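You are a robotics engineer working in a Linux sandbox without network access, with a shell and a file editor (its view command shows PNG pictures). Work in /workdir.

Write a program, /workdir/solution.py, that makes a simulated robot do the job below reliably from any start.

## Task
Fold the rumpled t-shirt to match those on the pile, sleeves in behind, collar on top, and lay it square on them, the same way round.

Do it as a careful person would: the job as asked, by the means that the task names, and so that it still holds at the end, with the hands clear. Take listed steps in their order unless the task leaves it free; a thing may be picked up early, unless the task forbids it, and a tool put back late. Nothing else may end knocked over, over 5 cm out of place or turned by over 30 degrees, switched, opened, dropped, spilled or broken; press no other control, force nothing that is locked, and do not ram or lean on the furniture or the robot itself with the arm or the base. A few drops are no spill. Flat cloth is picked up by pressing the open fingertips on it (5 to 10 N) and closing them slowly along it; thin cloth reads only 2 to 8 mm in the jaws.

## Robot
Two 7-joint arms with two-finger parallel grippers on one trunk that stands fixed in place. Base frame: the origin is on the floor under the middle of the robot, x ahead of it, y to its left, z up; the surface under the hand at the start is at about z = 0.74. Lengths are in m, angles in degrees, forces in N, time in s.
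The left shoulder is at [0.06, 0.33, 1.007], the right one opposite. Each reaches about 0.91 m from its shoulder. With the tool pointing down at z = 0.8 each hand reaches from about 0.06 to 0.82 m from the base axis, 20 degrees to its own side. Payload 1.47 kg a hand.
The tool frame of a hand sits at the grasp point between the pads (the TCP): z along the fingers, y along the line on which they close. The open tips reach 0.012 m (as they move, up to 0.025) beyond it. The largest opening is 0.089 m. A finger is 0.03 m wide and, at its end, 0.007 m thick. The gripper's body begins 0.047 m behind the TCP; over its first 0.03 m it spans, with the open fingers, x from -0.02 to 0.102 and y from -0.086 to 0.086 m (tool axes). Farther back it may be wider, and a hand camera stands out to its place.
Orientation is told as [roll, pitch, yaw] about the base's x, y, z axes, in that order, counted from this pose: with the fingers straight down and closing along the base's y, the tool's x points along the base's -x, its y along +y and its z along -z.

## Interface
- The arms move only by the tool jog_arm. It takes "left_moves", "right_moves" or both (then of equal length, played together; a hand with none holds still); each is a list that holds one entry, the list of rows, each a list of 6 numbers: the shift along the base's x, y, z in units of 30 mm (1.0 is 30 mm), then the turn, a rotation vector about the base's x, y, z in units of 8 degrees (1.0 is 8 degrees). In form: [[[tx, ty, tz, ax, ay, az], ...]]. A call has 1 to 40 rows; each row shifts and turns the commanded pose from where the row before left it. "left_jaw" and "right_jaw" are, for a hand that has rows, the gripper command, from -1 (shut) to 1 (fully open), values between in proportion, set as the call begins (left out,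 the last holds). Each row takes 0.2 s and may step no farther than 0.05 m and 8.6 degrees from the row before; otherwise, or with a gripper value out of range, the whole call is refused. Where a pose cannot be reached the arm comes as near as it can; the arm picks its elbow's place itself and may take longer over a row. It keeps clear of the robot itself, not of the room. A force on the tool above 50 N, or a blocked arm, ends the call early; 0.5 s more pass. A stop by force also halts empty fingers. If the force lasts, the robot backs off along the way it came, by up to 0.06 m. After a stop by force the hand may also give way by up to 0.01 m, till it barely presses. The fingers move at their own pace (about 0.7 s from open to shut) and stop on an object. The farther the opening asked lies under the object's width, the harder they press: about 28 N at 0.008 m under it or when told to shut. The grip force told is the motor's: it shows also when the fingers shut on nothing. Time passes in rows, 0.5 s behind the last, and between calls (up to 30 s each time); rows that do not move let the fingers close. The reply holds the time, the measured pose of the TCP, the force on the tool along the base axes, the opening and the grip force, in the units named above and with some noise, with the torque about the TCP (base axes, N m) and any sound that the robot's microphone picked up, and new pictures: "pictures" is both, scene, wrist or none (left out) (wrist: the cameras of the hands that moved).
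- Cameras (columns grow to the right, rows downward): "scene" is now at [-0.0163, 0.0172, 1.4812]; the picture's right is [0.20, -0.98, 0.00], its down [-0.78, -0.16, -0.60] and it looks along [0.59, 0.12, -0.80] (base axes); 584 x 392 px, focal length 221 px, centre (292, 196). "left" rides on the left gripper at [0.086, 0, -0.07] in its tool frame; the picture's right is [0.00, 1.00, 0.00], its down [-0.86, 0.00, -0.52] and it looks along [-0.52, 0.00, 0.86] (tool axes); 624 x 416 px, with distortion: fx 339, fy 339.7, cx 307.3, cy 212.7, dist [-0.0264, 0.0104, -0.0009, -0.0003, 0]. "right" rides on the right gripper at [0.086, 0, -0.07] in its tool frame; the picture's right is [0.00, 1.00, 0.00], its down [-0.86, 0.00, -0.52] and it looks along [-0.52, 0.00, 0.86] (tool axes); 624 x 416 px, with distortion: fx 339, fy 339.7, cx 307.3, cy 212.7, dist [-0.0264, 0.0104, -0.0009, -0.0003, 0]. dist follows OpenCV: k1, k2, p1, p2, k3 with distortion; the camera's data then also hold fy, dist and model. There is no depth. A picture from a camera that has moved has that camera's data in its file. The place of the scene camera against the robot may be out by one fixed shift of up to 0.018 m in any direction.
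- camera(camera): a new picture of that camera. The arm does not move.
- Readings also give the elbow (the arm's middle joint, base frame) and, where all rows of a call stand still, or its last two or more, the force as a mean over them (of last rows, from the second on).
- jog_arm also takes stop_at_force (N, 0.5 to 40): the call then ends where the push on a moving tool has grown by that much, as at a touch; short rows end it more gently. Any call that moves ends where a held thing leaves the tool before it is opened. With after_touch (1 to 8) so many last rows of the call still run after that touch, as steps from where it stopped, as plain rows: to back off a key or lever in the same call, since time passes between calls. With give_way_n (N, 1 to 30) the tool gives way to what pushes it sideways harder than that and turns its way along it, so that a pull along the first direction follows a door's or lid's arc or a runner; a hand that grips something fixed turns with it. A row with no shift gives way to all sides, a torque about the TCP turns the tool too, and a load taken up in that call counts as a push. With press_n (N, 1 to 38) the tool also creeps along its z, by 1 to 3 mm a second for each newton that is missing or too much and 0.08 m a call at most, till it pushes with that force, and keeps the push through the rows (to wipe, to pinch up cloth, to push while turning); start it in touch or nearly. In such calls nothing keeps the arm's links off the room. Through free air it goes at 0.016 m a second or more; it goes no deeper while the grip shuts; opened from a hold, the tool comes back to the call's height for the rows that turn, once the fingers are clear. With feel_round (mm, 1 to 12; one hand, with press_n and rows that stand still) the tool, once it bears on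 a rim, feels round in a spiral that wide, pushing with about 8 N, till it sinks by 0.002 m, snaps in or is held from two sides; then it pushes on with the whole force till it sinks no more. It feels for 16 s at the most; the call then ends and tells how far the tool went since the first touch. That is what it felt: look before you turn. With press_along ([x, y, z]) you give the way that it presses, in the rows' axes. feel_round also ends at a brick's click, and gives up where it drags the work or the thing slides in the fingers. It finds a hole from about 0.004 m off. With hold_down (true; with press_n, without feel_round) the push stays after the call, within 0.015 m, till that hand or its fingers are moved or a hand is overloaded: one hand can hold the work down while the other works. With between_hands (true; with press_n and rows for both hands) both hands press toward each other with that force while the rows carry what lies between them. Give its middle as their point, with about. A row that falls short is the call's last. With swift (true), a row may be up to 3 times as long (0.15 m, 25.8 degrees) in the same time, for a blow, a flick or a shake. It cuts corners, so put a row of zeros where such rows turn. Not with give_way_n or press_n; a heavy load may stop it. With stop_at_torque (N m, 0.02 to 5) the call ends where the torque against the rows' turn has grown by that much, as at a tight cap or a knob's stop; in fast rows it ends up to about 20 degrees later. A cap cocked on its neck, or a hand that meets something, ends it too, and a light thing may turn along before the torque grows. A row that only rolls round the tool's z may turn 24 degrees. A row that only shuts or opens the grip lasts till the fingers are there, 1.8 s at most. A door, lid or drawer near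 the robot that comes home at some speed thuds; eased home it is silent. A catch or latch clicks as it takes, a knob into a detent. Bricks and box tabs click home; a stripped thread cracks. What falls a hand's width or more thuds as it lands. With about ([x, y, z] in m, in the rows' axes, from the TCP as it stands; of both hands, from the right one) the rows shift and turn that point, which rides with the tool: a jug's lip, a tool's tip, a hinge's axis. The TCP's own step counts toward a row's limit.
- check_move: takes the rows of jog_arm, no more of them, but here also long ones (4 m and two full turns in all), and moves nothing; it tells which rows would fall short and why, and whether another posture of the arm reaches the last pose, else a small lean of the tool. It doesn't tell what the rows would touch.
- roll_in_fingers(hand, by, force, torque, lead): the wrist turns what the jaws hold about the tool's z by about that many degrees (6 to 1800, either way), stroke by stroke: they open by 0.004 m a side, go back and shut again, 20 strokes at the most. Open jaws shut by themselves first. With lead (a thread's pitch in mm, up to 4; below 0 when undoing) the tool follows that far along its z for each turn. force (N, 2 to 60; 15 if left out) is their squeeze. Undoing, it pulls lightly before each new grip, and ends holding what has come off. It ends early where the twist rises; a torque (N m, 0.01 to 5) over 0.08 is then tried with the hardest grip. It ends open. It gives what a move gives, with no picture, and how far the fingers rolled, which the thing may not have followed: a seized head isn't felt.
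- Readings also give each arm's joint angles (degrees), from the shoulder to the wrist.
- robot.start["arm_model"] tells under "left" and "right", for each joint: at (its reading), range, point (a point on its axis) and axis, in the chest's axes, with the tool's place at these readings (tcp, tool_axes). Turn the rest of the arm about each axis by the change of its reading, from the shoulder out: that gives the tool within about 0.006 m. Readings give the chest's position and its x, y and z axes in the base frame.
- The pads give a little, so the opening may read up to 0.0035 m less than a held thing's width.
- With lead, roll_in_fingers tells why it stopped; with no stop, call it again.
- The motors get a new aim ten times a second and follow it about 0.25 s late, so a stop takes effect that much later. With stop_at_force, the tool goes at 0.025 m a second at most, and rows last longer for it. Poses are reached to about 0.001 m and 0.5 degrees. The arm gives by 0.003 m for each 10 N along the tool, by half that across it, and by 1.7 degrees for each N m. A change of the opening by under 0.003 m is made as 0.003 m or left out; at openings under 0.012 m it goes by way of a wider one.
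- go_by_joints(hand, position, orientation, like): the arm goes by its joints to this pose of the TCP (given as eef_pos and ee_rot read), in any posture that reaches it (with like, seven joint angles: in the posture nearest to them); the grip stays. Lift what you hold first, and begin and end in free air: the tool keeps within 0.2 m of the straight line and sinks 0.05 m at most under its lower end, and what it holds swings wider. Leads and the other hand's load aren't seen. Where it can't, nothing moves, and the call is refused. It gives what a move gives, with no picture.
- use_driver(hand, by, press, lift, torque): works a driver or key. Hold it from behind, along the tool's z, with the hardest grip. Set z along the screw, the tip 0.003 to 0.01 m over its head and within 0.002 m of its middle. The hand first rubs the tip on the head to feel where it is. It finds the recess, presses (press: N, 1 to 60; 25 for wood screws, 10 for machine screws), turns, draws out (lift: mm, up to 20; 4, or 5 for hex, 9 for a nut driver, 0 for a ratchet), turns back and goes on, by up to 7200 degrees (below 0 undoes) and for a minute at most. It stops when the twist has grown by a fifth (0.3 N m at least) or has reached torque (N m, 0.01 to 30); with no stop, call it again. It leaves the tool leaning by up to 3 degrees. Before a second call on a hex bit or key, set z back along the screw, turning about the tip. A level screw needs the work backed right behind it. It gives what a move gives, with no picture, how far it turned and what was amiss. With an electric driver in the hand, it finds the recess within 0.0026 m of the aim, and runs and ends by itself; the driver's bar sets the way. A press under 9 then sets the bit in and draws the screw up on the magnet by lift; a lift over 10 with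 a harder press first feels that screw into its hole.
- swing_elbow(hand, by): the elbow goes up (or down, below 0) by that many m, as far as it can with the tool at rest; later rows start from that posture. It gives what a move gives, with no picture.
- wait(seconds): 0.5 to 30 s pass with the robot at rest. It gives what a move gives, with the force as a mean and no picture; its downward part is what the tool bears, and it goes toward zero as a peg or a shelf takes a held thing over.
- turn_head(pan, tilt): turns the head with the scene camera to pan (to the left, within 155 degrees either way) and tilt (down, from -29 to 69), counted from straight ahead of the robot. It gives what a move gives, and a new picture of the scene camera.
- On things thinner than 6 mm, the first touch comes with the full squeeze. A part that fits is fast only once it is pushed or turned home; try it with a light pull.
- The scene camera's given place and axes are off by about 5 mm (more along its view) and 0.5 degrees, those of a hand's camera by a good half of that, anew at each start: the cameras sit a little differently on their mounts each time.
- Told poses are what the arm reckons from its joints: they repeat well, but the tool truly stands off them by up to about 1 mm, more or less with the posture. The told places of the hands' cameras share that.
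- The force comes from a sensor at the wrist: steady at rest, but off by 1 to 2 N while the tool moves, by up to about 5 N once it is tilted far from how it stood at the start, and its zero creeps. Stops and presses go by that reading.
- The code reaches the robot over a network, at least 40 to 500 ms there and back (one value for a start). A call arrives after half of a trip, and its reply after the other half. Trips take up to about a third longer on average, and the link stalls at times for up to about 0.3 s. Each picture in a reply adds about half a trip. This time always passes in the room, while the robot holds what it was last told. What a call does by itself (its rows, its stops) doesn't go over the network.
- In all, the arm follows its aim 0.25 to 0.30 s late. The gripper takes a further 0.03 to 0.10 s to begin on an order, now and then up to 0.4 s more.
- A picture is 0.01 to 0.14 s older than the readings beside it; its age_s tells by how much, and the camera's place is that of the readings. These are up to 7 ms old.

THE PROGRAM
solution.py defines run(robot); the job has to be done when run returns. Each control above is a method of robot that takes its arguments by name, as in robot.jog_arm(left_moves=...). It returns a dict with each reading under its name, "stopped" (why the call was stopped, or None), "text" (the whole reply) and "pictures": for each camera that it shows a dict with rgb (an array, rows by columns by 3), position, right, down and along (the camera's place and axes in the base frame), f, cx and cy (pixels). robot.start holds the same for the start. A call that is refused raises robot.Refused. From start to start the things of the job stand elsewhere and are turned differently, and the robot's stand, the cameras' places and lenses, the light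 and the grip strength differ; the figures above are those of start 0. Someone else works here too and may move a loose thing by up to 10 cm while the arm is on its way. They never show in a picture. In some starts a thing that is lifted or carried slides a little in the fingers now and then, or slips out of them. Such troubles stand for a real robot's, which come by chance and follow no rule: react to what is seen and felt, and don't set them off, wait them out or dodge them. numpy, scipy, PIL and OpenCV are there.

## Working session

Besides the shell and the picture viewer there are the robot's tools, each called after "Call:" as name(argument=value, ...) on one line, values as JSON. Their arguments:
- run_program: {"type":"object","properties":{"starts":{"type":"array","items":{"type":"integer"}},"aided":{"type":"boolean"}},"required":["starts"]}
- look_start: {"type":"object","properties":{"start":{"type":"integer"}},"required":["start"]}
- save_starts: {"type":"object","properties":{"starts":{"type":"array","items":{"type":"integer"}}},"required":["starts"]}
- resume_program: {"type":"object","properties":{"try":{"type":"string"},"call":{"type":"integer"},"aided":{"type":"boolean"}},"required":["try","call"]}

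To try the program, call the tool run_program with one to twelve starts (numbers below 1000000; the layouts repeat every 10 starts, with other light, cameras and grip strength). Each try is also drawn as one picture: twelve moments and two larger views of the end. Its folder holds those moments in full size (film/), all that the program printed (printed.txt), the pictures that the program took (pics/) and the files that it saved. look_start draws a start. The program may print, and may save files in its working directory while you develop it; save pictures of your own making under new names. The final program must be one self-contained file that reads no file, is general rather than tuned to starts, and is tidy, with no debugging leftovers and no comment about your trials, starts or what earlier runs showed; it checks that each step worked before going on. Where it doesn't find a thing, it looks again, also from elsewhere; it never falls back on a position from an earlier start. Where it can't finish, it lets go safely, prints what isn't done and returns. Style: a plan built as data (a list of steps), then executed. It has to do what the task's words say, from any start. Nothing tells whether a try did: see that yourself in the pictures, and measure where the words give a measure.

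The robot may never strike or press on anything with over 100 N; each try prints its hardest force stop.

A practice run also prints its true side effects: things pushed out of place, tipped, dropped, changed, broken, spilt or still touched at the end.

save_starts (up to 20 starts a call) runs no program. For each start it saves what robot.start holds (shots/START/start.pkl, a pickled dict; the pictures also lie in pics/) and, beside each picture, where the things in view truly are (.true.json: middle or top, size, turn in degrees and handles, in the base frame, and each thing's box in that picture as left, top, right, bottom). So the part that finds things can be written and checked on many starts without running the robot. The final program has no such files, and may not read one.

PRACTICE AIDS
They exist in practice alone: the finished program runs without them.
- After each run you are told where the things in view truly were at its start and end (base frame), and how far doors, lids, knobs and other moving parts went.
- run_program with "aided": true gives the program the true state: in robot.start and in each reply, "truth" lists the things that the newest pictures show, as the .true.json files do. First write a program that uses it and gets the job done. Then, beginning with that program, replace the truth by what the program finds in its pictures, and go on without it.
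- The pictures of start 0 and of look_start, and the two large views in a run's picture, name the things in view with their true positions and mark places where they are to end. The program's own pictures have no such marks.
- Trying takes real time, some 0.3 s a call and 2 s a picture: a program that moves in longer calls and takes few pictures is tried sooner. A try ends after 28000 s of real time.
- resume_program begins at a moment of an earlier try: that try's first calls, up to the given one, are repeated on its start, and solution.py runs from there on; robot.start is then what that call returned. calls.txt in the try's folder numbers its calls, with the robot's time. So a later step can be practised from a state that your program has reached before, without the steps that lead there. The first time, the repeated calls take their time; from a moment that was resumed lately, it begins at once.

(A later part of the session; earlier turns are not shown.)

```bash
cd /workdir/dev && cat b3_fit.py b4_hands.py dbg.py
```

```text
# The flat shirt's half outline (across, up from the hem) and the names of its corners
HALF = {"hem": (0.172, 0), "armpit": (0.172, 0.287), "cuff": (0.213, 0.275), "tip": (0.268, 0.372), "shoulder": (0.16, 0.432), "neck": (0.057, 0.484)}
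SHAPE = np.array([(v, u) for u, v in HALF.values()] + [(0.473, 0)] + [(v, -u) for u, v in reversed(HALF.values())])


def spaced(polygon, step):
    closed = np.r_[polygon, polygon[:1]]
    along = np.r_[0, np.cumsum(np.linalg.norm(np.diff(closed, axis=0), axis=1))]
    at = np.arange(0, along[-1], step)
    return np.c_[np.interp(at, along, closed[:, 0]), np.interp(at, along, closed[:, 1])]


def turned(points, degrees):
    c, s = toward(degrees)
    return np.asarray(points) @ np.array([[c, s], [-s, c]])


def drawn(polygon):
    return cv2.fillPoly(np.zeros(MAP_SHAPE, np.uint8), [np.round(to_cell(polygon) * 8).astype(np.int32)], 1, shift=3) > 0


class Fit:
    """The flat shirt's outline, laid and gently bent onto a mask. Its own x runs from hem to neck."""

    KNOTS = np.array([(v, u) for v in np.linspace(0, 0.48, 5) for u in np.linspace(-0.26, 0.26, 5)])

    def __init__(self, mask, angle, left=1, right=-1):
        self.shape = np.clip(SHAPE, [0, right], [1, left])
        model, edge = spaced(self.shape, 0.012), spaced(outline(mask), 0.012)
        self.angle, self.origin = angle, edge.mean(0) - turned(model.mean(0), angle)
        self.bend = np.zeros((len(self.KNOTS), 2))
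        for stiffness in (1e3,) * 8 + (30, 30, 10, 10, 3, 3, 1, 1, 1, 1):
            gaps = np.linalg.norm(self.place(model)[:, None] - edge, axis=2)
            own, seen = np.r_[model, model[gaps.argmin(0)]], np.r_[edge[gaps.argmin(1)], edge]
            weights = np.where((own[:, 0] > 0.255) & (np.abs(own[:, 1]) > 0.135), 0.3, 1)
            here, there = (np.average(points, 0, weights) for points in (own, seen))
            a, b = (own - here) * weights[:, None], seen - there
            self.angle = heading([(a * b).sum(), (a[:, 0] * b[:, 1] - a[:, 1] * b[:, 0]).sum()])
            self.origin = there - turned(here, self.angle)
            basis = self.basis(own)
            self.bend = np.linalg.solve(basis.T @ basis + stiffness * np.eye(len(self.KNOTS)), basis.T @ (seen - self.rigid(own)))
        gaps = np.linalg.norm(self.place(model)[:, None] - edge, axis=2)
        self.miss = math.sqrt(np.mean(np.r_[gaps.min(0), gaps.min(1)] ** 2))
        self.warp = math.sqrt(np.mean((self.place(model) - self.rigid(model)) ** 2) * 2)
        flat = drawn(self.rigid(self.shape))
        self.overlap = (flat & mask).sum() / (flat | mask).sum()
        self.edge = outline(mask)

    @classmethod
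    def best(cls, mask):
        return min((cls(mask, angle) for angle in range(0, 360, 30)), key=lambda f: f.miss + 0.3 * f.warp)

    def basis(self, own):
        return np.exp(-np.sum((np.asarray(own)[..., None, :] - self.KNOTS) ** 2, -1) / (2 * 0.11 ** 2))

    def rigid(self, own):
        return self.origin + turned(own, self.angle)

    def own(self, xy):
        return turned(xy - self.origin, -self.angle)

    def place(self, own):
        return self.rigid(own) + self.basis(own) @ self.bend

    def corner(self, name, side):
        """Where the outline juts out at that corner of the shirt; side is +1 for the left as seen from the hem."""
        u, v = HALF[name]
        at = self.place([v, side * u])
        out = unit(at - self.place([v + (0.05 if name == "hem" else -0.02), side * (u - 0.05)]))
        near = self.edge[np.linalg.norm(self.edge - at, axis=1) < 0.05]
        return near[np.argmax(near @ out)] if len(near) else at

    def tip(self, side):
        """The outermost point of a sleeve, in the shirt's own axes."""
        own = self.own(self.edge)
        return own[np.argmax(side * own[:, 1] + 0.3 * own[:, 0] - (own[:, 0] < 0.28))]


class Box:
    """The rectangle that a folded shirt fills. Its own x runs between its sides, about along the given heading."""

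    def __init__(self, mask, angle):
        self.edge = outline(mask)
        angles = angle + np.arange(-30, 30.1, 0.5)
        span = lambda a: np.percentile(turned(self.edge, -a), [8, 92], axis=0)
        angle = min(angles, key=lambda a: np.ptp(span(a), axis=0).prod())
        x, y = (turned(self.edge, -angle) - span(angle).mean(0)).T
        sides = [(np.abs(x) <= 0.3 * np.ptp(x)) & (side * y >= 0) for side in (1, -1)]
        left, right = (heading([1, np.polyfit(x[side], y[side], 1)[0]]) for side in sides)
        self.angle, self.flare = angle + (left + right) / 2, (left - right) / 2
        self.size, self.middle = np.ptp(span(self.angle), axis=0), turned(span(self.angle).mean(0), self.angle)
        self.jut = np.max(np.abs(self.own(self.edge)) - self.size / 2)

    def own(self, xy):
        return turned(xy - self.middle, -self.angle)

    def place(self, own):
        return self.middle + turned(own, self.angle)



    def region(self, margin):
        return drawn(self.place(np.array([[1, 1], [1, -1], [-1, -1], [-1, 1]]) * (self.size / 2 + margin)))
# ---------------------------------------------------------------- moving

def part(routes, first, last=None):
    return {h: r[first:last] for h, r in routes.items()}


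class Hands:
    """Both arms: planned routes, pinches and releases."""

    def __init__(self, robot):
        self.robot = robot
        self.now = robot.start
        self.arm = {h: Arm(h, robot.start) for h in HANDS}
        self.wall = 0.54
        self.yaw = {h: 180 for h in HANDS}

    def call(self, name, **arguments):
        try:
            reply = getattr(self.robot, name)(**arguments)
        except self.robot.Refused as refusal:
            raise Trouble(f"{name} was refused: {refusal}") from None
        self.now = {**self.now, **reply}
        return reply

    def pose(self, hand):
        turn = Rotation.from_euler("xyz", self.now[hand + "_ee_rot"], degrees=True)
        fingers = turn.apply([0, 0, -1.0])
        lean = unit(fingers[:2]) * math.degrees(math.acos(np.clip(-fingers[2], -1, 1)))
        yaw = (rotation(pose((0, 0), 0, 0, lean)).inv() * turn).as_rotvec(degrees=True)[2]
        place = self.now[hand + "_eef_pos"]
        return pose(place, place[2], self.yaw[hand] + wrapped(yaw - self.yaw[hand]), lean)

    def joints(self, hand):
        return np.radians(self.now[hand + "_joint angles"])

    def holds(self, hand, least=0.0002):
        return least < self.now[hand + "_opening"] < 0.02

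    def prepare(self, choices):
        """Picks the first of the routes that runs clear, and brings the hands to its head; returns it turned to suit."""
        least, best = 5, None
        for routes in choices:
            risk, postures = plan(self.arm, routes, self.wall, {h: self.joints(h) for h in HANDS})
            log("risk", round(risk, 2), {h: (int(t), np.degrees(q).round().tolist()) for h, (t, q) in postures.items()})
            if risk < least:
                least, best = risk, (routes, postures)
            if risk < 1.5:
                break
        if best is None:
            raise Trouble("the arms have no clear way for that")
        routes, postures = best
        routes = {h: [p + TURN * postures[h][0] for p in r] for h, r in routes.items()}
        for h, (_, q) in postures.items():
            self.go_by_joints(h, routes[h][0], q)
        return routes

    def go_by_joints(self, hand, p, like):
        for _ in range(2):
            if np.abs(self.joints(hand) - like).max() > 0.25 or np.linalg.norm(self.pose(hand)[:3] - p[:3]) > 0.01:
                self.call("go_by_joints", hand=hand, position=p[:3].tolist(), like=np.degrees(like).tolist(),
                          orientation=rotation(p).as_euler("xyz", degrees=True).tolist())
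        self.yaw[hand] = p[3]

    def move(self, routes, jaws=None, speed=0.24, rest=0, pictures="none", **options):
        """Plays each hand's list of poses together, going on where a call falls short; speed is in m/s."""
        for _ in range(4):
            steps = subdivide({h: [self.pose(h), *r] for h, r in routes.items()}, speed * 0.2, 8.3 * np.clip(speed / 0.25, 1, 3))
            played = part(steps, 0, 41 - rest)
            rows = {h: np.c_[np.diff(s[:, :3], axis=0) / 0.03, (rotation(s[1:]) * rotation(s[:-1]).inv()).as_rotvec(degrees=True) / 8]
                    for h, s in played.items()}
            reply = self.call("jog_arm", **{h + "_moves": [r.tolist() + [[0.0] * 6] * rest] for h, r in rows.items()},
                              **{h + "_jaw": jaw(w) for h, w in (jaws or {}).items()}, swift=speed > 0.25, pictures=pictures, **options)
            gaps = np.max([np.linalg.norm(s[:, :3] - self.pose(h)[:3], axis=1) for h, s in played.items()], 0)
            done = len(gaps) - 1 if gaps[-1] < 0.012 else gaps.argmin()
            self.yaw.update({h: s[done, 3] for h, s in played.items()})
            routes, speed = part(steps, done + 1), min(speed, 0.24)
            if reply["stopped"] or not all(len(r) for r in routes.values()):
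                break
        return reply

    def reach(self, routes, jaws=None, **options):
        """A move that has to arrive."""
        reply = self.move(routes, jaws, **options)
        if reply["stopped"] or any(np.linalg.norm(self.pose(h)[:3] - r[-1][:3]) > 0.025 for h, r in routes.items()):
            raise Trouble(f"a move ended early ({reply['stopped'] or 'out of reach'})")
        return reply

    def carry(self, routes, **options):
        """A move through which the hands have to keep their hold."""
        reply = self.reach(routes, **options)
        if not all(self.holds(h) for h in routes):
            raise Trouble("the cloth is not in the fingers")
        return reply

    def stay(self, hands, rows, jaws=None, **options):
        return self.call("jog_arm", **{h + "_moves": [[[0.0] * 6] * rows] for h in hands},
                         **{h + "_jaw": jaw(w) for h, w in (jaws or {}).items()}, **options)

    def press(self, hands, force=6, jaws=None, **options):
        return self.stay(hands, 3, jaws, press_n=force, press_along=DOWNWARD, **options)

    def pinch(self, hands):
        """Presses the open fingertips on the cloth and closes them along it; returns the hands that caught too little."""
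        self.press(hands)
        self.press(hands, jaws={h: 0 for h in hands})
        return [h for h in hands if not self.holds(h, 0.0014)]


# ---- development only
import time, pickle, os
_LOG = open("log.txt", "w")
def log(*a):
    print(*a, file=_LOG, flush=True)
_call = Hands.call
_N = [0]
def _logged(self, name, **k):
    t = time.time(); o = _call(self, name, **k); _N[0] += 1; l = self.now
    log(_N[0], name, "t", l["time"], "real %.1f" % (time.time() - t), "stop", o.get("stopped"),
        *[f"|{h[0]} {l[h+'_eef_pos']} {l[h+'_ee_rot']} F{l[h+'_wrist_force']} o{l[h+'_opening']} g{l[h+'_gripper_force']} E{l[h+'_elbow']} J{l[h+'_joint angles']}" for h in HANDS])
    extra = [x for x in o["text"].split("\n") if ":" not in x[:28] and not x.startswith(("stopped", "left joints allow", "right joints allow"))]
    if extra: log("   text", extra)
    for t in o.get("truth", []) or []:
        if "own_corners" in t: log("   truth", {a: t[a] for a in t if a not in ("name", "box")})
        elif 'folded' in t['name'] and o.get('pictures'): log('   piletruth', {a: t[a] for a in t if a not in ('name', 'box')})
    for c, p in (o.get("pictures") or {}).items():
        cv2.imwrite(f"c{_N[0]:03d}_{c}.png", p["rgb"][:, :, ::-1])
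        pickle.dump({a: b for a, b in p.items() if a != "rgb"}, open(f"c{_N[0]:03d}_{c}.pkl", "wb"))
    return o
Hands.call = _logged
def true_shirt(hands):
    t = [t for t in hands.now.get("truth", []) or [] if "own_corners" in t]
    return t[0] if t else None
SIG = {34534837: 0, 41533838: 1, 36714396: 2, 42553994: 3, 40404372: 4, 38333853: 5, 49104623: 6, 37214599: 7, 42044628: 8, 50534125: 9, 41784452: 10, 41714580: 11, 39224499: 12, 36434781: 13, 37943668: 14, 38324075: 15, 45663870: 16, 36774629: 17, 49963896: 18, 37034082: 19}
def start_no(robot):
    return SIG.get(round(robot.start["left_eef_pos"][0]*1e4)*10000+round(robot.start["right_eef_pos"][0]*1e4), 0)
```

```bash
cd /workdir/dev && cat b5_job.py; cat build.sh
```

```text
# ---------------------------------------------------------------- the job

NARROW, WIDE = 0.03, 0.045   # openings for a pinch at a flat edge and on thick cloth
PILE_TOP = TABLE + 0.041


class Job:
    def __init__(self, robot):
        self.hands = Hands(robot)
        self.arm = self.hands.arm
        self.near, self.middle = 0.33, 0.03
        self.slack = 1.0
        self.laid_by = None
        self.on_pile = self.pile_moved = False

    # ---- looking

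    def views(self, back):
        for h in HANDS:
            p = pose((self.near + 0.01 - back, self.middle + SIDE[h] * (0.17 + back)), 1.3 + back, 180, (42, 0))
            swings = np.array([0, -0.05, 0.05, -0.1, 0.1])
            q = self.arm[h].postures(np.tile(p, (len(swings), 1)), swings)
            self.hands.go_by_joints(h, p, q[np.argmin(self.arm[h].risk(q, self.hands.wall - 0.03) + np.abs(swings))])
        pictures = self.hands.stay(HANDS, 1, {h: JAW_SPAN for h in HANDS}, pictures="wrist")["pictures"]
        return [View(pictures[h]) for h in HANDS]

    def search(self, find):
        """Runs a finder on new pictures and, if it finds nothing, on pictures from elsewhere."""
        try:
            return find(self.views(0))
        except Trouble:
            return find(self.views(0.06))

    def survey(self):
        self.bench = b = self.search(Bench)
        self.hands.wall, self.near, self.middle = b.wall, max(b.front + 0.02, 0.33), b.middle
        self.centre = float(np.clip(0, b.right + 0.3, b.left - 0.3))
        self.pile_at = b.pile_at
        log("bench", np.round([b.front, b.wall, b.left, b.right], 3))
        self.look_at_pile()
        self.home, self.width = self.pile, self.pile.size[1] + 0.009
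        if self.pile.own(GRID[self.print].mean(0))[0] > 0:
            raise Trouble("the pile does not lie with its collars away from the robot")
        self.look()

    def look(self):
        self.search(self.find_shirt)

    def look_at_pile(self):
        """Looks from close by where the pile stands aside, else with both cameras."""
        if self.pile_at[1] > self.middle + 0.3:
            p = pose((max(self.pile_at[0] - 0.1, 0.36), self.pile_at[1] - 0.06), 1.12, 180, (30, 6))
            with suppress(Trouble):
                route = self.hands.prepare([{"left": [p, p + UP * 0.01]}])
                reply = self.hands.reach(part(route, 0, 1), {"left": JAW_SPAN}, rest=2, pictures="wrist")
                return self.find_pile([View(reply["pictures"]["left"])])
        self.search(self.find_pile)

    def look_at_both(self):
        self.look_at_pile()
        if not self.on_pile:
            self.look()

    def find_shirt(self, views):
        a, b = views
        found = blobs((a.cloth | b.cloth) & ~a.wood & ~b.wood & ~self.pile.region(0.02), 0.01)
        if not found:
            raise Trouble("the shirt is not in view")
        self.note(views, found[0])

    def find_pile(self, views):
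        views = [View(v.camera, PILE_TOP + (0.005 if self.on_pile else -0.011)) for v in views]
        cloth = np.any([v.cloth for v in views], 0) & np.all([v.cloth | ~v.seen for v in views], 0)
        found = blobs(cloth & (GRID[..., 0] < self.pile_at[0] + 0.15), 0.02)
        if not found:
            raise Trouble("the pile is not in view")
        self.note(views, min(found, key=lambda m: np.linalg.norm(GRID[m].mean(0) - self.pile_at)))
        self.pile = Box(self.mask, 0)
        self.pile_at = self.pile.middle
        boxlog("pile", self, self.pile)

    def note(self, views, mask):
        self.seen, self.mask = views, mask
        self.print = mask & grown(views[0].print, 0.004) & views[-1].print
        self.face_up = area(self.print) > 3.5e-4
        log("area", round(area(self.mask), 4), "print", round(area(self.print), 4))

    def creases(self, region):
        return np.mean([view.creases(region & grown(self.mask, -0.014)) for view in self.seen])

    def inward(self, xy):
        near = self.mask & (np.linalg.norm(GRID - xy, axis=2) < 0.05)
        return unit(GRID[near if near.any() else self.mask].mean(0) - xy)

    def bulk(self, xy):
        return area(self.mask & (np.linalg.norm(GRID - xy, axis=2) < 0.08))

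    def edge_grip(self, xy, out, inset):
        """The point that far inside the outline, on the line through xy along the heading `out`."""
        line = xy + np.outer(np.arange(-0.05, 0.05, 0.001), toward(out))
        cells = np.clip(np.round(to_cell(line)).astype(int), 0, np.array(MAP_SHAPE[::-1]) - 1)
        inside = line[self.mask[cells[:, 1], cells[:, 0]]]
        return (inside[-1] if len(inside) else xy) - toward(out) * inset

    # ---- handling

    def aloft(self, hand, p):
        """A pose above p in free air, on the hand's own side."""
        side = SIDE[hand]
        y = min(side * max(side * p[1], side * self.middle + 0.16), self.hands.wall - 0.2)
        return self.arm[hand].leaning((np.clip(p[0], 0.44, 0.66), y), TABLE + 0.27, p[3])

    def approach(self, choices, width):
        """Picks one of the routes and brings the fingers over its head; returns it."""
        whole = lambda h, r: [self.aloft(h, r[0]), r[0] + UP * 0.06, *r, r[-1] + UP * 0.06, self.aloft(h, r[-1])]
        routes = self.hands.prepare({h: whole(h, r) for h, r in routes.items()} for routes in choices)
        self.hands.reach(part(routes, 0, 2), {h: width for h in routes}, speed=0.45)
        return part(routes, 2, -2)

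    def take(self, choices, width):
        """Pinches the cloth at the head of one of the routes; returns the rest of it."""
        routes = self.approach(choices, width)
        self.hands.reach({h: [r[0] + UP * 0.008] for h, r in routes.items()})
        self.laid_by = None
        missed = self.hands.pinch(list(routes))
        if missed:
            log("MISSED", missed)
            deeper = {h: routes[h][0] + np.r_[self.inward(routes[h][0][:2]) * 0.008, 0.008, 0, 0, 0] for h in missed}
            self.hands.stay(missed, 2, {h: 0.02 for h in missed})
            self.hands.reach({h: [routes[h][0] + UP * 0.03] for h in missed})
            self.hands.reach({h: [p + UP * 0.03, p + UP * 0.03, p] for h, p in deeper.items()}, {h: width + 0.012 for h in missed})
            if self.hands.pinch(missed):
                raise Trouble("a pinch caught no cloth")
        return part(routes, 1)

    def let_go(self, ways, width=0.035):
        """Opens the fingers and leaves, at first along the ways."""
        ends = {h: (self.hands.pose(h), np.r_[way, 0, 0, 0, 0]) for h, way in ways.items()}
        self.hands.move({h: [p, p, p + on + UP * 0.005, p + on + UP * 0.06] for h, (p, on) in ends.items()}, {h: width for h in ways})
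        self.hands.reach({h: [self.aloft(h, p)] for h, (p, _) in ends.items()}, speed=0.45)

    def free_hands(self):
        """After a mishap: puts down on the table what the hands hold, and lifts them clear."""
        high = [h for h in HANDS if self.hands.holds(h) and self.hands.pose(h)[2] > TABLE + 0.2]
        low = [h for h in HANDS if self.hands.pose(h)[2] < TABLE + 0.2]
        if len(high) == 1:
            hand, other = high[0], HANDS[high[0] == "left"]
            p = self.hands.pose(other)
            self.hands.move({other: [self.arm[other].leaning((0.42, self.middle + SIDE[other] * 0.28), 1.2, p[3])]}, {other: WIDE})
            self.hands.move(self.lay_routes({hand: self.hands.pose(hand)[3]}, 0.08, self.middle, 0.46))
        elif high:
            span = min(np.linalg.norm(self.hands.pose("left")[:3] - self.hands.pose("right")[:3]), 0.3)
            self.hands.move(self.lay_routes({h: self.hands.pose(h)[3] for h in HANDS}, span, self.middle, 0.42))
        if high or low:
            self.let_go({h: (0, 0) for h in high or low})

    # ---- spreading

    def lay_routes(self, yaws, span, y, length, away=False):
        """From the hanging shirt to the end of laying it down, toward the robot or away from it."""
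        at = lambda x, z: {h: self.arm[h].leaning((x, y + SIDE[h] * span / 2), z, yaw) for h, yaw in yaws.items()}
        far, high = self.near + length + 0.06, TABLE + length + 0.04
        if away:
            edge, end = max(self.bench.front + 0.005, 0.3), np.clip(self.bench.front + 0.465, 0.77, 0.845)
            stops = [at(0.5, high), at(edge - 0.06, TABLE + 0.52), at(edge + 0.01, TABLE + 0.41), at(end - 0.08, TABLE + 0.09), at(end, TABLE + 0.045)]
        else:
            while not all(self.arm[h].reaches(p) for h, p in at(far, high).items()):
                far -= 0.01
            stops = [at(0.5, high), at(far, high), at(far - 0.07, high - 0.09), at(self.near + 0.1, TABLE + 0.09), at(self.near + 0.02, TABLE + 0.045)]
        return {h: [s[h] for s in stops] for h in yaws}

    def spread(self, choices, y, length, width, away=False):
        """Holds the shirt up by two points, draws them taut and lays it down. A choice gives each hand's place and closing heading."""
        def routes_for(grips):
            line = grips["left"][0] - grips["right"][0]
            poses = {h: self.arm[h].pinch_pose(xy, closing, width) for h, (xy, closing) in grips.items()}
            lay = self.lay_routes({h: p[3] + wrapped(90 - heading(line)) for h, p in poses.items()}, np.linalg.norm(line), y, length, away)
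            return {h: [p, self.arm[h].leaning(p[:2], TABLE + 0.14, p[3]), *lay[h]] for h, p in poses.items()}

        routes = self.take(map(routes_for, choices), width)
        self.hands.carry(part(routes, 0, 2), speed=0.4)
        self.hands.move({h: [self.arm[h].leaning((r[1][0], y + SIDE[h] * 0.33), r[1][2], r[1][3])] for h, r in routes.items()}, stop_at_force=3)
        if not all(self.hands.holds(h) for h in HANDS):
            raise Trouble("the cloth slipped out of the fingers")
        span = np.linalg.norm(self.hands.pose("left")[:3] - self.hands.pose("right")[:3]) - 0.012
        log("span", span)
        self.hands.carry(self.lay_routes({h: r[1][3] for h, r in routes.items()}, span, y, length, away))
        self.let_go({h: (0.035 if away else -0.02, 0) for h in HANDS}, 0.03 if away else 0.06)

    def open_out(self):
        """Spreads the shirt by its two farthest ends or, after that, by one of them and the corner that hung lowest."""
        edge = outline(self.mask & (GRID[..., 0] > self.bench.front + 0.005))[::2]
        low = edge[edge[:, 0] < self.near + 0.09]
        if self.laid_by is None or not len(low):
            gaps = np.linalg.norm(edge[:, None] - edge, axis=2)
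            ends, keep = edge[list(np.unravel_index(gaps.argmax(), gaps.shape))], HANDS
        else:
            old = {h: low[np.argmax(SIDE[h] * low[:, 1] - 0.5 * low[:, 0])] for h in self.laid_by}
            kept = min(old, key=lambda h: self.bulk(old[h]))
            ends = [edge[np.argmax(edge @ [1, 0.2 * SIDE[kept]])], old[kept]]
            keep = [HANDS[int(ends[0][1] < ends[1][1])]]
        left, right = sorted((p + self.inward(p) * 0.022 for p in ends), key=lambda p: -p[1])
        y = self.middle - 0.05 * sum(SIDE[h] for h in keep)
        self.spread([{"left": (a, heading(a - b) + turn), "right": (b, heading(a - b) + turn)} for a, b in ((left, right), (right, left)) for turn in (90, 0)], y, 0.42, WIDE)
        self.laid_by = keep

    def is_spread(self):
        self.fit = fit = Fit.best(self.mask)
        hem = np.linalg.norm(fit.corner("hem", 1) - fit.corner("hem", -1))
        fitlog(fit)
        log("hem", round(hem, 3))
        return fit.overlap > 0.69 and hem > 0.255

    def lay_out(self):
        """Holds the shirt up by its hem and lays it face down, with the collar toward the robot."""
        side = 1 if self.face_up else -1
        a, b = (self.fit.corner("hem", s) for s in (side, -side))
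        across = heading(a - b)
        down = across + 90 * side
        by_hem = {h: (self.edge_grip(xy - toward(across) * SIDE[h] * 0.011, down, 0.008), down) for h, xy in zip(HANDS, (a, b))}
        by_sides = {h: (self.edge_grip(xy - toward(down) * 0.014, out, 0.008), across) for h, xy, out in zip(HANDS, (a, b), (across, across + 180))}
        self.spread([by_hem, by_sides], self.centre, 0.46, NARROW, away=True)

    def is_flat(self):
        if not self.is_spread() or self.face_up:
            return False
        fit, slack = self.fit, self.slack
        body = drawn(fit.rigid(np.array([[0, -0.172], [0, 0.172], [0.42, 0.172], [0.42, -0.172]])))
        bare, creases = area(body & ~self.mask) / area(body), self.creases(grown(body, -0.026))
        log("flat bare %.3f creases %.0f" % (bare, creases * 1e4), "tips", fit.tip(1).round(3), fit.tip(-1).round(3))
        return (abs(wrapped(fit.angle - 180)) < 8 * slack and bare < 0.055 * slack and creases < 0.0042 * slack
                and abs(fit.rigid([0.24, 0])[1] - self.centre) < 0.06 and fit.rigid([0.48, 0])[0] > self.bench.front - 0.03)

    # ---- folding

    def fold_over(self, choices, width, rise, least=0.01):
        """Carries the cloth over in an arc. A choice gives each hand's place, closing heading, least lean and goal."""
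        def route(hand, xy, closing, lean, goal):
            arm, height = self.arm[hand], max(rise * np.linalg.norm(goal - xy) / 2 - 0.015, least)
            grip = arm.pinch_pose(xy, closing, width, lean)
            arc = (0.08, 0.4), (0.28, 0.85), (0.5, 1), (0.72, 0.85), (0.92, 0.4), (1, 0)
            return [grip] + [arm.leaning(xy + (goal - xy) * f, TABLE + 0.04 + up * height, grip[3], lean) for f, up in arc]

        routes = self.take(({h: route(h, *grip) for h, grip in grips.items()} for grips in choices), width)
        self.hands.carry(routes, speed=0.16)
        self.let_go({h: unit(r[-1][:2] - r[0][:2]) * 0.015 for h, r in routes.items()}, 0.04)

    def fold_side(self, side):
        """Folds one side, with its sleeve, onto the back."""
        fit, (own, other) = self.fit, HANDS[::-side]
        out, tip = fit.angle + 90 * side, fit.tip(side)
        mirrored = lambda xy: fit.rigid(fit.own(xy) * [1, -1] + [0, side * (self.width + 0.016)])

        def grips(up, slant, lean):
            hem = self.edge_grip(fit.corner("hem", side) + toward(fit.angle) * up, out, 0.008)
            cuff = self.edge_grip(fit.rigid(tip - [0.004, 0]), fit.angle + slant * side, 0.012)
            return {other: (cuff, fit.angle + slant * side, lean, mirrored(cuff)), own: (hem, out, 0, mirrored(hem))}

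        choices = (grips(up, *cuff) for up in (0.022, 0.05, 0.08) for cuff in ((50, 25), (50, 35), (35, 35)))
        self.fold_over(choices, NARROW, 0.75, 0.01 if abs(tip[1]) > 0.235 else 0.05)

    def side_folded(self, side):
        half = self.width / 2
        fit = Fit(self.mask, self.fit.angle, half if side > 0 else 1, -half)
        up, across = (fit.own(fit.edge) * [1, side]).T
        jut, dent = across.max() - half, half - np.percentile(across[(np.abs(up - 0.225) <= 0.175) & (across >= 0)], 5)
        fitlog(fit)
        log("side jut %.3f dent %.3f" % (jut, dent))
        if fit.overlap < 0.85 or jut > 0.018 * self.slack or dent > 0.024 * self.slack or self.face_up:
            return False
        self.fit = fit
        return True

    def fold_collar(self):
        """Folds the collar end over onto the hem, so that the chest comes on top."""
        box = Box(self.mask, wrapped(self.fit.angle - 180))
        own = box.own(box.edge)
        neck, hem = np.percentile(own[:, 0], [0.5, 94])
        sides = lambda a, b: np.percentile(own[(own[:, 0] > a) & (own[:, 0] < b), 1], [20, 80])
        top, bottom, deep = sides(neck + 0.04, neck + 0.09), sides(hem - 0.1, hem - 0.03), 0.036
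        log("collar", top, bottom, neck, hem)

        def grip(side, slant):
            y = side * (np.ptp(top) / 2 - 0.012)
            return box.place([neck + deep, top.mean() + y]), box.angle - side * slant, 0, box.place([hem - 0.005 - deep, bottom.mean() + y + side * 0.004])

        self.fold_over(({h: grip(SIDE[h], slant) for h in HANDS} for slant in (25, 0, 45)), 0.036, 0.45)

    def is_neat(self, box, over):
        """Whether what was last seen is as square as the pile, at most that much larger, and shows the chest."""
        excess = box.size - self.home.size
        return self.face_up and np.all((excess > -0.025 * self.slack) & (excess < over * self.slack)) and box.jut < 0.025 * self.slack

    def is_packet(self):
        self.packet = Box(self.mask, wrapped(self.fit.angle - 180))
        boxlog("packet", self, self.packet)
        return self.is_neat(self.packet, 0.025)

    # ---- stacking

    def slide_pile(self, way, angle):
        """Pushes the pile sideways along the way, with the open fingers against its side, and leaves it at that angle."""
        pile, shift = self.pile, way[-1] - self.pile.middle
        side = 1 if shift[1] > 0 else -1
        ahead = 0.004 - 0.11 * np.clip(shift[0] / max(abs(shift[1]), 0.01), -0.4, 0.4)

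        def pusher(middle, turn, gap=0.0):
            xy = middle + turned([ahead, -side * (self.home.size[1] / 2 + 0.017 + gap)], turn)
            return pose(xy, TABLE + 0.017, 90 + turn - side * self.home.flare, (0, 8))

        route = [pusher(pile.middle, pile.angle, 0.03 if side > 0 else 0.012)] + [pusher(xy + [V["gain"] * shift[0], 0], angle) for xy in way]
        log("slide", np.round(route, 3)[:, :4].tolist())
        routes = self.approach([{"left": route}], JAW_SPAN)
        self.hands.reach(part(routes, 0, 1), stop_at_force=8)
        self.pile_moved = True
        try:
            self.hands.reach(part(routes, 1), speed=0.14)
        finally:
            self.pile_at = way[-1] + self.hands.pose("left")[:2] - route[-1][:2]
        self.let_go({"left": (0, -side * 0.012)}, JAW_SPAN)

    def station(self):
        """Where the pile has to stand to take the folded shirt: just before its fold."""
        xy = self.packet.place([-self.packet.size[0] / 2 - 0.16, 0])
        return np.array([min(xy[0], self.home.middle[0]), xy[1]])

    def fetch_pile(self):
        goal = self.station()
        self.look_at_pile()
        if not self.pile_moved:
            self.home = self.pile
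        self.slide_pile([xy for xy in (goal + [0, 0.24], goal) if xy[1] < self.pile_at[1] - 0.1 or xy is goal], self.packet.angle)

    def pile_is_fetched(self):
        off = self.pile.middle - self.station()
        log("station off", off.round(3))
        return not self.on_pile and np.all(np.abs(off) < [0.05, 0.03]) and abs(self.pile.angle - self.packet.angle) < 10 and self.is_packet()

    def stack(self):
        """Draws the folded shirt onto the pile by both corners of its fold."""
        packet, pile = self.packet, self.pile

        def route(hand, closing):
            arm, out = self.arm[hand], toward(packet.angle + 139 * SIDE[hand])
            rays = packet.edge - packet.middle
            xy = packet.edge[np.argmax(rays @ out - 3 * np.abs(rays @ turned(out, 90)))] - out * 0.02
            grip = arm.pinch_pose(xy, packet.angle + closing * SIDE[hand], WIDE) + UP * 0.006
            (end, y), yaw = packet.own(xy), grip[3] + pile.angle - packet.angle
            over = (0.12, 0.05), (0, 0.055), (-0.06, 0.04), (end, 0.022)
            return [grip, arm.holding(xy, TABLE + 0.06, grip[3])] + [arm.holding(pile.place([x, y]), PILE_TOP + z, yaw) for x, z in over]

        routes = self.take(({h: route(h, closing) for h in HANDS} for closing in (139, 160, 180)), WIDE)
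        self.on_pile = True
        self.hands.carry(routes, speed=0.16)
        self.let_go({h: (0, 0) for h in HANDS})

    def is_stacked(self):
        return self.on_pile and self.is_neat(self.pile, 0.035)

    def return_pile(self):
        self.slide_pile([self.home.middle], self.home.angle)

    def pile_is_home(self):
        return np.linalg.norm(self.pile.middle - self.home.middle) < 0.03 and abs(self.pile.angle - self.home.angle) < 15

    def take_off(self):
        """Lifts the shirt off the pile and lets it down on the table."""
        cloth = GRID[np.any(blobs(self.seen[0].cloth, 0.01), 0)]
        xy = cloth[cloth[:, 0] > cloth[:, 0].max() - 0.14].mean(0)
        spot = (0.58 if self.pile_is_home() else self.pile_at[0] + 0.28, self.centre)

        def routes_for(closing):
            arm = self.arm["left"]
            grip = arm.pinch_pose(xy, closing, WIDE, z=PILE_TOP + 0.02)
            return {"left": [grip] + [arm.leaning(at, TABLE + z, grip[3]) for at, z in ((xy, 0.56), (spot, 0.56), (spot, 0.08))]}

        self.hands.carry(self.take(map(routes_for, (90, 0)), WIDE))
        self.let_go({"left": (0, 0)})
        self.on_pile = False

    def attempt(self, step):
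        log("STEP", step.name)
        try:
            step.act(self)
        except Trouble as trouble:
            log("TROUBLE", trouble)
            self.free_hands()
        step.see(self)


def fitlog(f):
    log("fit", f.origin.round(3), round(f.angle, 1), "miss %.4f warp %.4f overlap %.3f" % (f.miss, f.warp, f.overlap))


def boxlog(name, job, b):
    mark = b.own(GRID[job.print].mean(0)).round(3) if job.print.any() else None
    log(name, b.middle.round(3), b.size.round(3), "angle %.1f flare %.1f jut %.3f" % (b.angle, b.flare, b.jut), "print %.4f" % area(job.print), mark,
        "creases %.0f" % (job.creases(~grown(job.print, 0.012)) * 1e4))


# A step is tried while the shirt is ready for it and until it is done; `see` is the look that follows each try.
Step = namedtuple("Step", "name ready act see done tries")
always = lambda job: True
left_folded, right_folded = (partial(Job.side_folded, side=s) for s in (-1, 1))
SPREAD = Step("spread the shirt out", always, Job.open_out, Job.look, Job.is_spread, 6)
RETURN = Step("slide the pile back", always, Job.return_pile, Job.look_at_pile, Job.pile_is_home, 3)
PLAN = [
    SPREAD,
    Step("lay it face down", Job.is_spread, Job.lay_out, Job.look, Job.is_flat, 2),
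    Step("fold the left side in", Job.is_flat, partial(Job.fold_side, side=-1), Job.look, left_folded, 2),
    Step("fold the right side in", left_folded, partial(Job.fold_side, side=1), Job.look, right_folded, 2),
    Step("fold the collar end over", right_folded, Job.fold_collar, Job.look, Job.is_packet, 2),
    Step("slide the pile up to it", Job.is_packet, Job.fetch_pile, Job.look_at_both, Job.pile_is_fetched, 3),
    Step("draw it onto the pile", Job.pile_is_fetched, Job.stack, Job.look_at_both, Job.is_stacked, 2),
    RETURN,
    Step("leave it neat on the pile", always, None, None, Job.is_stacked, 0),
]
AFRESH = [
    Step("take the shirt off the pile", always, Job.take_off, Job.look_at_pile, lambda job: not job.on_pile, 3),
    RETURN,
]


def work(job, steps):
    """Does the steps in turn. Returns the first that could not be done and whether it had all its tries, or None."""
    for step in steps:
        tries = 0
        while not step.done(job):
            if tries == step.tries or not step.ready(job):
                return step, tries == step.tries
            job.attempt(step)
            tries += 1
            if _N[0] > V["calls"]:
                raise Trouble("enough")


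def execute(job):
    """Goes through the plan, starting afresh where a step goes wrong. Returns the name of the step left undone, if any."""
    for passes_left in reversed(range(V["passes"])):
        failed = work(job, PLAN)
        if not failed:
            return None
        step, stuck = failed
        log("AFRESH", step.name)
        if not passes_left or work(job, AFRESH):
            break
        job.slack += 0.1
        job.look()
        if stuck:
            job.attempt(SPREAD)
    work(job, [RETURN])
    return step.name


V = dict(passes=3, calls=330, gain=0.15)


def run(robot):
    try:
        log("variant", V)
        job = Job(robot)
        job.survey()
        log("END", execute(job))
    except Exception:
        import traceback
        log("ERR", traceback.format_exc())
#!/bin/bash
cd /workdir/dev
cat b0_head.py b1_arm.py b2_see.py b3_fit.py > core.py
cat core.py b4_hands.py dbg.py ${1:-b5_job.py} > ../solution.py
python3 -m py_compile ../solution.py
```

```bash
cd /workdir/dev && cat neck2.py neck.py colv.py colz.py packs.py stages.py plog.py story.py fake.py
```

```text
import pickle
from core import *
D=pickle.load(open('/tmp/masks.pkl','rb'))
un=lambda m:np.unpackbits(m)[:500*750].reshape(500,750)>0
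def local(fit):
    """neck by matching only the collar and shoulders"""
    model=spaced(SHAPE,0.004); model=model[(model[:,0]>0.445)]
    edge=fit.own(fit.edge); edge=edge[edge[:,0]>0.38]
    best=[]
    for dy in np.arange(-0.04,0.041,0.002):
        for a in range(-12,13,2):
            m=turned(model-[0.473,0],a)+[0.473,dy]
            o=np.argsort(edge[:,1]); 
            r=np.array([edge[np.abs(edge[:,1]-y)<0.002][:,0].max(initial=0.38) for y in m[:,1]])-m[:,0]
            best.append((np.mean(np.abs(r-np.median(r))),dy,a))
    return min(best)
if __name__=='__main__':
  R=[]
  for k,seq in D.items():
    (m0,t0,_),(m1,t1,_),(m2,t2,_),(m3,t3,_)=seq; m0,m1,m2,m3=map(un,(m0,m1,m2,m3))
    f=Fit(m0,180); neck=f.own(np.array(t0['neck'][:2]))[1]; bent=f.own(f.place([0.473,0]))[1]; loc=local(f)
    hem=f.own(np.mean(t0['own_corners'][:2],0)[:2])[1]
    e=f.own(outline(m2)); sh=e[(e[:,0]>0.36)&(e[:,0]<0.42),1]; hm=e[(e[:,0]>0.03)&(e[:,0]<0.09),1]; n2=f.own(np.array(t2['neck'][:2]))[1]
    a,b=np.percentile(sh,[20,80]); c,d=np.percentile(hm,[20,80])
    bx=Box(m3,0); n3=bx.own(np.array(t3['neck'][:2]))
    r=np.array([neck,neck-bent,neck-loc[1],hem,a,b,c,d,n2-(a+b)/2,-n3[1],n3[0]-bx.size[0]/2,*bx.size])*1000; R.append(r)
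    print('%-12s'%k,'neck rigid %3d bent %3d local %3d hem %3d | shoulder %4d %3d hemend %4d %3d | strip off %3d packet off %3d back %3d size %d %d'%tuple(r))
  print(np.mean(R,0).round(1),np.std(R,0).round(1))
import sys,glob,re,pickle,os
from core import *
from ld import ld
from looks import truths
def steps(d):
    """(step name, call number of the look that follows)"""
    out=[]; n=0; cur=None
    for l in open(d+'/log.txt',errors='replace'):
        if l[:1].isdigit(): n=int(l.split()[0])
        elif l.startswith('STEP'): cur=l[5:].strip()
        elif l.startswith('area') and cur: out.append((cur,n)); cur=None
    return out
def mask_at(d,n):
    a,b=(View(ld(d+'/c%03d_%s.png'%(n,h))) for h in HANDS)
    return blobs((a.cloth|b.cloth)&~a.wood&~b.wood,0.01)
if __name__=='__main__':
    D=pickle.load(open('/tmp/masks.pkl','rb')) if os.path.exists('/tmp/masks.pkl') else {}
    for d in sys.argv[1:]:
        T=truths(d); S=steps(d)
        for i,(s,n) in enumerate(S):
            if s.startswith('fold the left') and i>0 and i+2<len(S) and S[i+1][0].startswith('fold the right') and S[i+2][0].startswith('fold the collar'):
                seq=[]
                for _,k in S[i-1:i+3]:
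                    c=np.array(T[k]['centre'][:2]); seq.append((np.packbits(min(mask_at(d,k),key=lambda m:np.linalg.norm(GRID[m].mean(0)-c))),T[k],k))
                D[d.split('/')[-1]]=seq
    pickle.dump(D,open('/tmp/masks.pkl','wb')); print(list(D))
import sys,pickle
from core import *
from ld import ld
from mont import mont
from hooks import parse
from neck import steps
px=290; ims=[]; top=[]; 
for d in sys.argv[1:]:
    R={r['n']:r for r in parse(d)}; S=steps(d); i=max(i for i,(s,n) in enumerate(S) if s.startswith('fold the collar')); n0,n1=S[i-1][1],S[i][1]
    held=[n for n in range(n0,n1) if all(0.0008<h['o']<0.02 for h in R[n]['H'])]
    print(d[-7:],'open',[h['o'] for h in R[held[0]]['H']],[h['o'] for h in R[held[-1]]['H']])
    for n,k,out in ((n0,held[0],top),(n1,held[-1],ims)):
        G=np.array([h['p'][:2] for h in R[k]['H']]); c=G.mean(0)+[0.06 if n==n0 else -0.07,0]; cam=ld(d+'/c%03d_left.png'%n); z=0.748 if n==n0 else 0.755
        g=np.linspace(0.15,-0.15,px); P=np.dstack([c[0]+g[:,None]+0*g,c[1]+g[None]+0*g[:,None],np.full((px,px),z)])
        u,v=project(cam,P); im=cv2.remap(cam['rgb'][:,:,::-1].copy(),u,v,cv2.INTER_CUBIC); im=np.clip((im*(200/np.percentile(im[...,2],90))-20)*1.2,0,255).astype(np.uint8)
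        f=lambda p:(int((0.15-(p[1]-c[1]))/0.3*px),int((0.15-(p[0]-c[0]))/0.3*px))
        for p in G: cv2.drawMarker(im,f(p),(0,255,0),0,9)
        cv2.circle(im,f(R[n]['T']['neck']),2,(255,255,255),-1)
        cv2.putText(im,d.split('start')[-1]+' c%d'%n,(3,14),0,0.5,(255,255,255),1); out.append(im)
m=len(top); mont(top[:5]+ims[:5]+top[5:]+ims[5:],'/tmp/m.png',min(m,5))
import sys,numpy as np
from hooks import parse
from neck import steps
for d in sys.argv[1:]:
    R={r['n']:r for r in parse(d)}; S=steps(d); I=[i for i,(s,n) in enumerate(S) if s.startswith('fold the collar')]
    for i in I:
        n0,n1=S[i-1][1],S[i][1]
        held=[n for n in range(n0,n1) if all(0.0008<h['o']<0.02 for h in R[n]['H'])]
        if len(held)<2: continue
        def tip(h):
            from scipy.spatial.transform import Rotation as Ro
            return h['p']+Ro.from_euler('xyz',h['r'],degrees=True).apply([0,0,-0.02])
        out=''
        for n,k in ((held[0]-2,held[0]),(held[0],held[0]),(held[-1],held[-1]),(held[-1]+1,held[-1]),(n1,held[-1])):
            G=np.mean([tip(h) for h in R[k]['H']],0); q=np.array(R[n]['T']['neck'])
            out+=' (%3d %3d %2d)'%tuple(np.r_[q[:2]-G[:2],q[2]-0.74]*1000)
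        print(d.split('/')[-1],out,'lean',[int(max(abs(np.array(h['r'][:2])))) for h in R[held[-1]]['H']],'x %.2f'%G[0])
"""packs.py px cols STEPNAME RUNS: top view of the look that follows the last such step"""
import sys,re,glob
from core import *
from ld import ld
from mont import mont
px,cols,name=int(sys.argv[1]),int(sys.argv[2]),sys.argv[3]; ims=[]
for d in sys.argv[4:]:
    n=0; hit=None; armed=False; last=None
    for l in open(d+'/log.txt',errors='replace'):
        if l[:1].isdigit(): n=int(l.split()[0])
        elif l.startswith('STEP'): armed=name in l and (hit is None or 'slide' not in name)
        elif armed and l.startswith(('packet','pile ')):
            v=[float(x) for x in re.findall(r'-?\d+\.\d*',l)]; hit=(n,v[:2],l.startswith('pile')); armed=False
    if not hit: continue
    n,c,pile=hit
    cam=ld(d+'/c%03d_left.png'%n); z=0.795 if pile else 0.755
    g=np.linspace(0.16,-0.16,px); P=np.dstack([c[0]+g[:,None]+0*g,c[1]+g[None]+0*g[:,None],np.full((px,px),z)])
    u,v=project(cam,P); im=cv2.remap(cam['rgb'][:,:,::-1].copy(),u,v,cv2.INTER_CUBIC)
    im=np.clip(im*(200/np.percentile(im[...,2],90)),0,255).astype(np.uint8)
    cv2.putText(im,d.split('start')[-1]+' c%d'%n,(3,14),0,0.5,(255,255,255),1); ims.append(im)
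mont(ims,'/tmp/m.png',cols)
import sys,glob,re,os
from core import *
from ld import ld
from mont import mont
from looks import truths
def pics(d):
    out=[]
    for f in sorted(glob.glob(d+'/c*_left.png')):
        n=int(re.search(r'c(\d+)_left',f).group(1)); out.append((n,f))
    return out
def tile(d,n,f,T,scale,half=0.31):
    c=ld(f); pile=c['position'][2]<1.28 and c['position'][1]>0.25
    v=View(c,0.785 if pile else 0.745); im=np.clip(v.rgb[:,:,::-1]*1.1,0,255).astype(np.uint8).copy()
    ms=blobs(v.cloth,0.01)
    if not ms: return np.zeros((8,8,3),np.uint8)
    m=(max if pile else min)(ms,key=lambda m:GRID[m][:,1].mean()); P=GRID[m]; ctr=(P.min(0)+P.max(0))/2
    t=T.get(n)
    if t:
        for k,p in enumerate(t['own_corners']+[t['neck']]):
            q=to_cell(p[:2]).astype(int); cv2.circle(im,tuple(map(int,q)),3,[(0,255,0),(0,255,0),(255,255,0),(255,255,0),(255,255,255)][k],-1 if k%2==0 else 1)
    h=half if np.ptp(P,axis=0).max()>0.33 else half*0.6
    q=to_cell(ctr).astype(int); a=int(h/RES)
    im=cv2.copyMakeBorder(im,200,200,200,200,0)[q[1]-a+200:q[1]+a+200,q[0]-a+200:q[0]+a+200]
    im=cv2.resize(im,(scale,scale),interpolation=cv2.INTER_AREA if 2*a>scale else cv2.INTER_CUBIC)
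    cv2.putText(im,d.split('start')[-1]+' c%d'%n,(3,14),0,0.5,(255,255,255),1)
    return im
if __name__=="__main__":
    cols=int(sys.argv[1]); scale=int(sys.argv[2]); sl=eval('slice(%s)'%sys.argv[3]); ims=[]
    for d in sys.argv[4:]:
        T=truths(d); row=[tile(d,n,f,T,scale) for n,f in pics(d)[sl]]
        per=len(range(100)[sl])
        if per>cols: per=-(-len(row)//cols)*cols
        ims+=row+[np.zeros((8,8,3),np.uint8)]*(per-len(row))
    mont(ims,'/tmp/m.png',cols)
import sys,ast,numpy as np
for d in sys.argv[1:]:
    print(d); n=0; P=[]; T=None
    for l in open('../runs/'+d+'/log.txt'):
        if l[:1].isdigit():
            n=int(l.split()[0])
            if 'stop stopped' in l: print('  ',l[:130])
        elif l.startswith('   truth'): T=ast.literal_eval(l[9:])
        elif l.startswith('   piletruth'):
            p=ast.literal_eval(l[13:]); P.append(p)
            if len(P)==2:
                t,b=sorted(P,key=lambda p:-p['centre'][2]); P=[]; B=np.array(t['centre'][:2]); a=np.radians(t['yaw']+90); R=np.array([[np.cos(a),np.sin(a)],[-np.sin(a),np.cos(a)]])
                f=lambda a:' '.join('(%d,%d)'%tuple(np.round(R@(np.array(p[:2])-B)*1000)) for p in a)
                s=' c%d top %s %+d bot %s %+d'%(n,t['centre'][:2],t['yaw']+90,f([b['centre']]),b['yaw']+90)
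                if T and np.linalg.norm(T['centre'][:2]-B)<0.1: s+=' | corners '+f(T['corners'])+' hem '+f(T['own_corners'][:2])+' neck '+f([T['neck']])+' top %d'%((T['top_z']-0.781)*1000)
                print(s)
        elif l.startswith(('pile ','box')) or 'Trouble:' in l or 'Error' in l: print('  ',l[:130].strip())
"""compact story of a run"""
import sys,re,ast,numpy as np
from metrics import tips
AB={'spread the':'OPEN','draw out':'DRAW','lay it face':'LAY','stroke':'SWEEP','turn out':'TURN','fold the left':'L','fold the right':'R','fold the collar':'COL','slide the pile up':'FETCH','draw it onto':'STACK','slide the pile back':'BACK','take the shirt':'OFF'}
for d in sys.argv[1:]:
    s=d.split('start')[-1]+':'; n=0; last=None; seen=set()
    for l in open(d+'/log.txt',errors='replace'):
        l=l.rstrip()
        if l[:1].isdigit():
            n=int(l.split()[0])
            m=re.search(r'stop stopped in row \d+ \((\w)\w+ hand\): (.{30})',l)
            if m and 'changed' not in l: s+=' !%s:%s'%m.groups()
        elif l.startswith('   truth'): last=ast.literal_eval(l[9:])
        elif l.startswith('STEP'): s+=' |'+next((v for k,v in AB.items() if l[5:].startswith(k)),l[5:])+'@%d'%n; seen=set()
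        elif l.startswith(('TROUBLE','MISSED','AFRESH','END','ERR')) or 'Error' in l: s+=' '+l[:48].replace('the ','')
        else:
            k=l.split(' ')[0]
            if k in seen: continue
            seen.add(k)
            if k=='flat':
                v=[float(x) for x in re.findall(r'-?\d+\.?\d*',l)]; s+=' b%d c%d t%d/%d'%(v[0]*1000,v[1],-v[5]*1000,v[3]*1000)
            elif k=='fit': m=re.search(r'\] (\S+) miss.*overlap (\S+)',l); s+=' a%d o%s'%(float(m[1])%360,m[2][2:4])
            elif k=='hem': s+=' h%d'%(float(l[4:])*1000)
            elif k=='side': s+=' j%d d%d'%tuple(float(x)*1000 for x in re.findall(r'-?\d+\.\d*',l))
    print(s)
"""kinematic stand-in for the robot, to check planning offline"""
import pickle,sys,os,numpy as np
os.chdir('/tmp'); sys.path.insert(0,'/workdir')
import solution as S
from solution import *
S.log=lambda *a: print('    ',*a) if VERB[0] else None
VERB=[1]
LAY={0:(0.35,0.69,(0.555,0.507),-0.33),1:(0.40,0.79,(0.604,0.607),-0.23),2:(0.25,0.69,(0.454,0.507),-0.33),3:(0.25,0.59,(0.454,0.407),-0.43),5:(0.30,0.54,(0.504,0.357),-0.48),6:(0.35,0.79,(0.555,0.607),-0.23),7:(0.30,0.79,(0.504,0.607),-0.23),9:(0.20,0.54,(0.404,0.357),-0.48)}
class R:
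    class Refused(Exception): pass
    def __init__(s): s.start=pickle.load(open('/workdir/shots/0/start.pkl','rb'))
class Stop(Exception): pass
rect=np.array([[-.118,-.105],[.118,-.105],[.118,.105],[-.118,.105]]); bx=lambda p,a=0:Box(drawn(turned(rect,a)+p),a)
def job(L):
    J=Job(R()); f,w,p,r=LAY[L]
    class B: front=f; wall=w; left=p[1]-0.11; right=r; pile_at=np.array(p); middle=(left+r)/2
    J.bench=b=B; J.hands.wall,J.near,J.middle=w,max(f+0.02,0.33),b.middle
    J.centre=float(np.clip(0,b.right+0.3,b.left-0.3)); J.width=0.216; J.pile=bx(B.pile_at)
    for h in HANDS:
        P=pose((J.near+0.03,J.middle+SIDE[h]*0.17),1.3,180,(38,0)); J.hands.now[h+'_joint angles']=np.degrees(J.arm[h].postures(P[None],np.array([0.]))[0])
    def prep(choices):
        out=[]
        for routes in choices:
            risk,ch=plan(J.arm,routes,J.hands.wall,{h:J.hands.joints(h) for h in HANDS}); out.append('%.1f'%risk)
            if risk<1.5: break
        raise Stop('/'.join(out))
    J.hands.prepare=prep
    return J
def T(name,f):
    try: f()
    except (Stop,Trouble) as e: print(name,e,end=' | ')
if __name__=='__main__':
    import time
    VERB[0]=0
    for L in (1,0,6,7,2,3,5,9):
        J=job(L); print('L',L); m,c=J.middle,J.centre; A=np.array; t=time.time(); end=np.clip(J.bench.front+0.5,.77,.845); n=end-0.455
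        J.home=J.pile; J.home.flare=2.9; J.pile_at=J.pile.middle; J.look_at_pile=lambda:None
        J.mask=drawn(turned(SHAPE,82)+[J.near+0.18,J.middle-0.17]); J.face_up=True; J.fit=Fit(J.mask,82)
        T('hem',J.lay_out)
        for a in (0,-6,6):
            J.mask=mask=drawn(turned(SHAPE-[0.24,0],180+a)+[n+0.24,c]); J.fit=f=Fit(mask,180); J.face_up=False
            if a==0: T('rehem',J.lay_out)
            T('left',lambda:J.fold_side(-1)); T('right',lambda:J.fold_side(1))
            J.mask=drawn(turned(np.clip(SHAPE,[0,-.105],[1,.105])-[0.24,0],180+a)+[n+0.24,c]); T('up',J.fold_collar)
            J.packet=bx([n+0.37,c],a); J.pile=J.home; J.pile_at=J.pile.middle; T('fetch',J.fetch_pile)
            if a==0: T('offhome',J.take_off)
            J.pile=bx(J.station(),a); J.pile_at=J.pile.middle; T('stack',J.stack); T('back',J.return_pile); T('off',J.take_off); print()
        print(round(time.time()-t))
```

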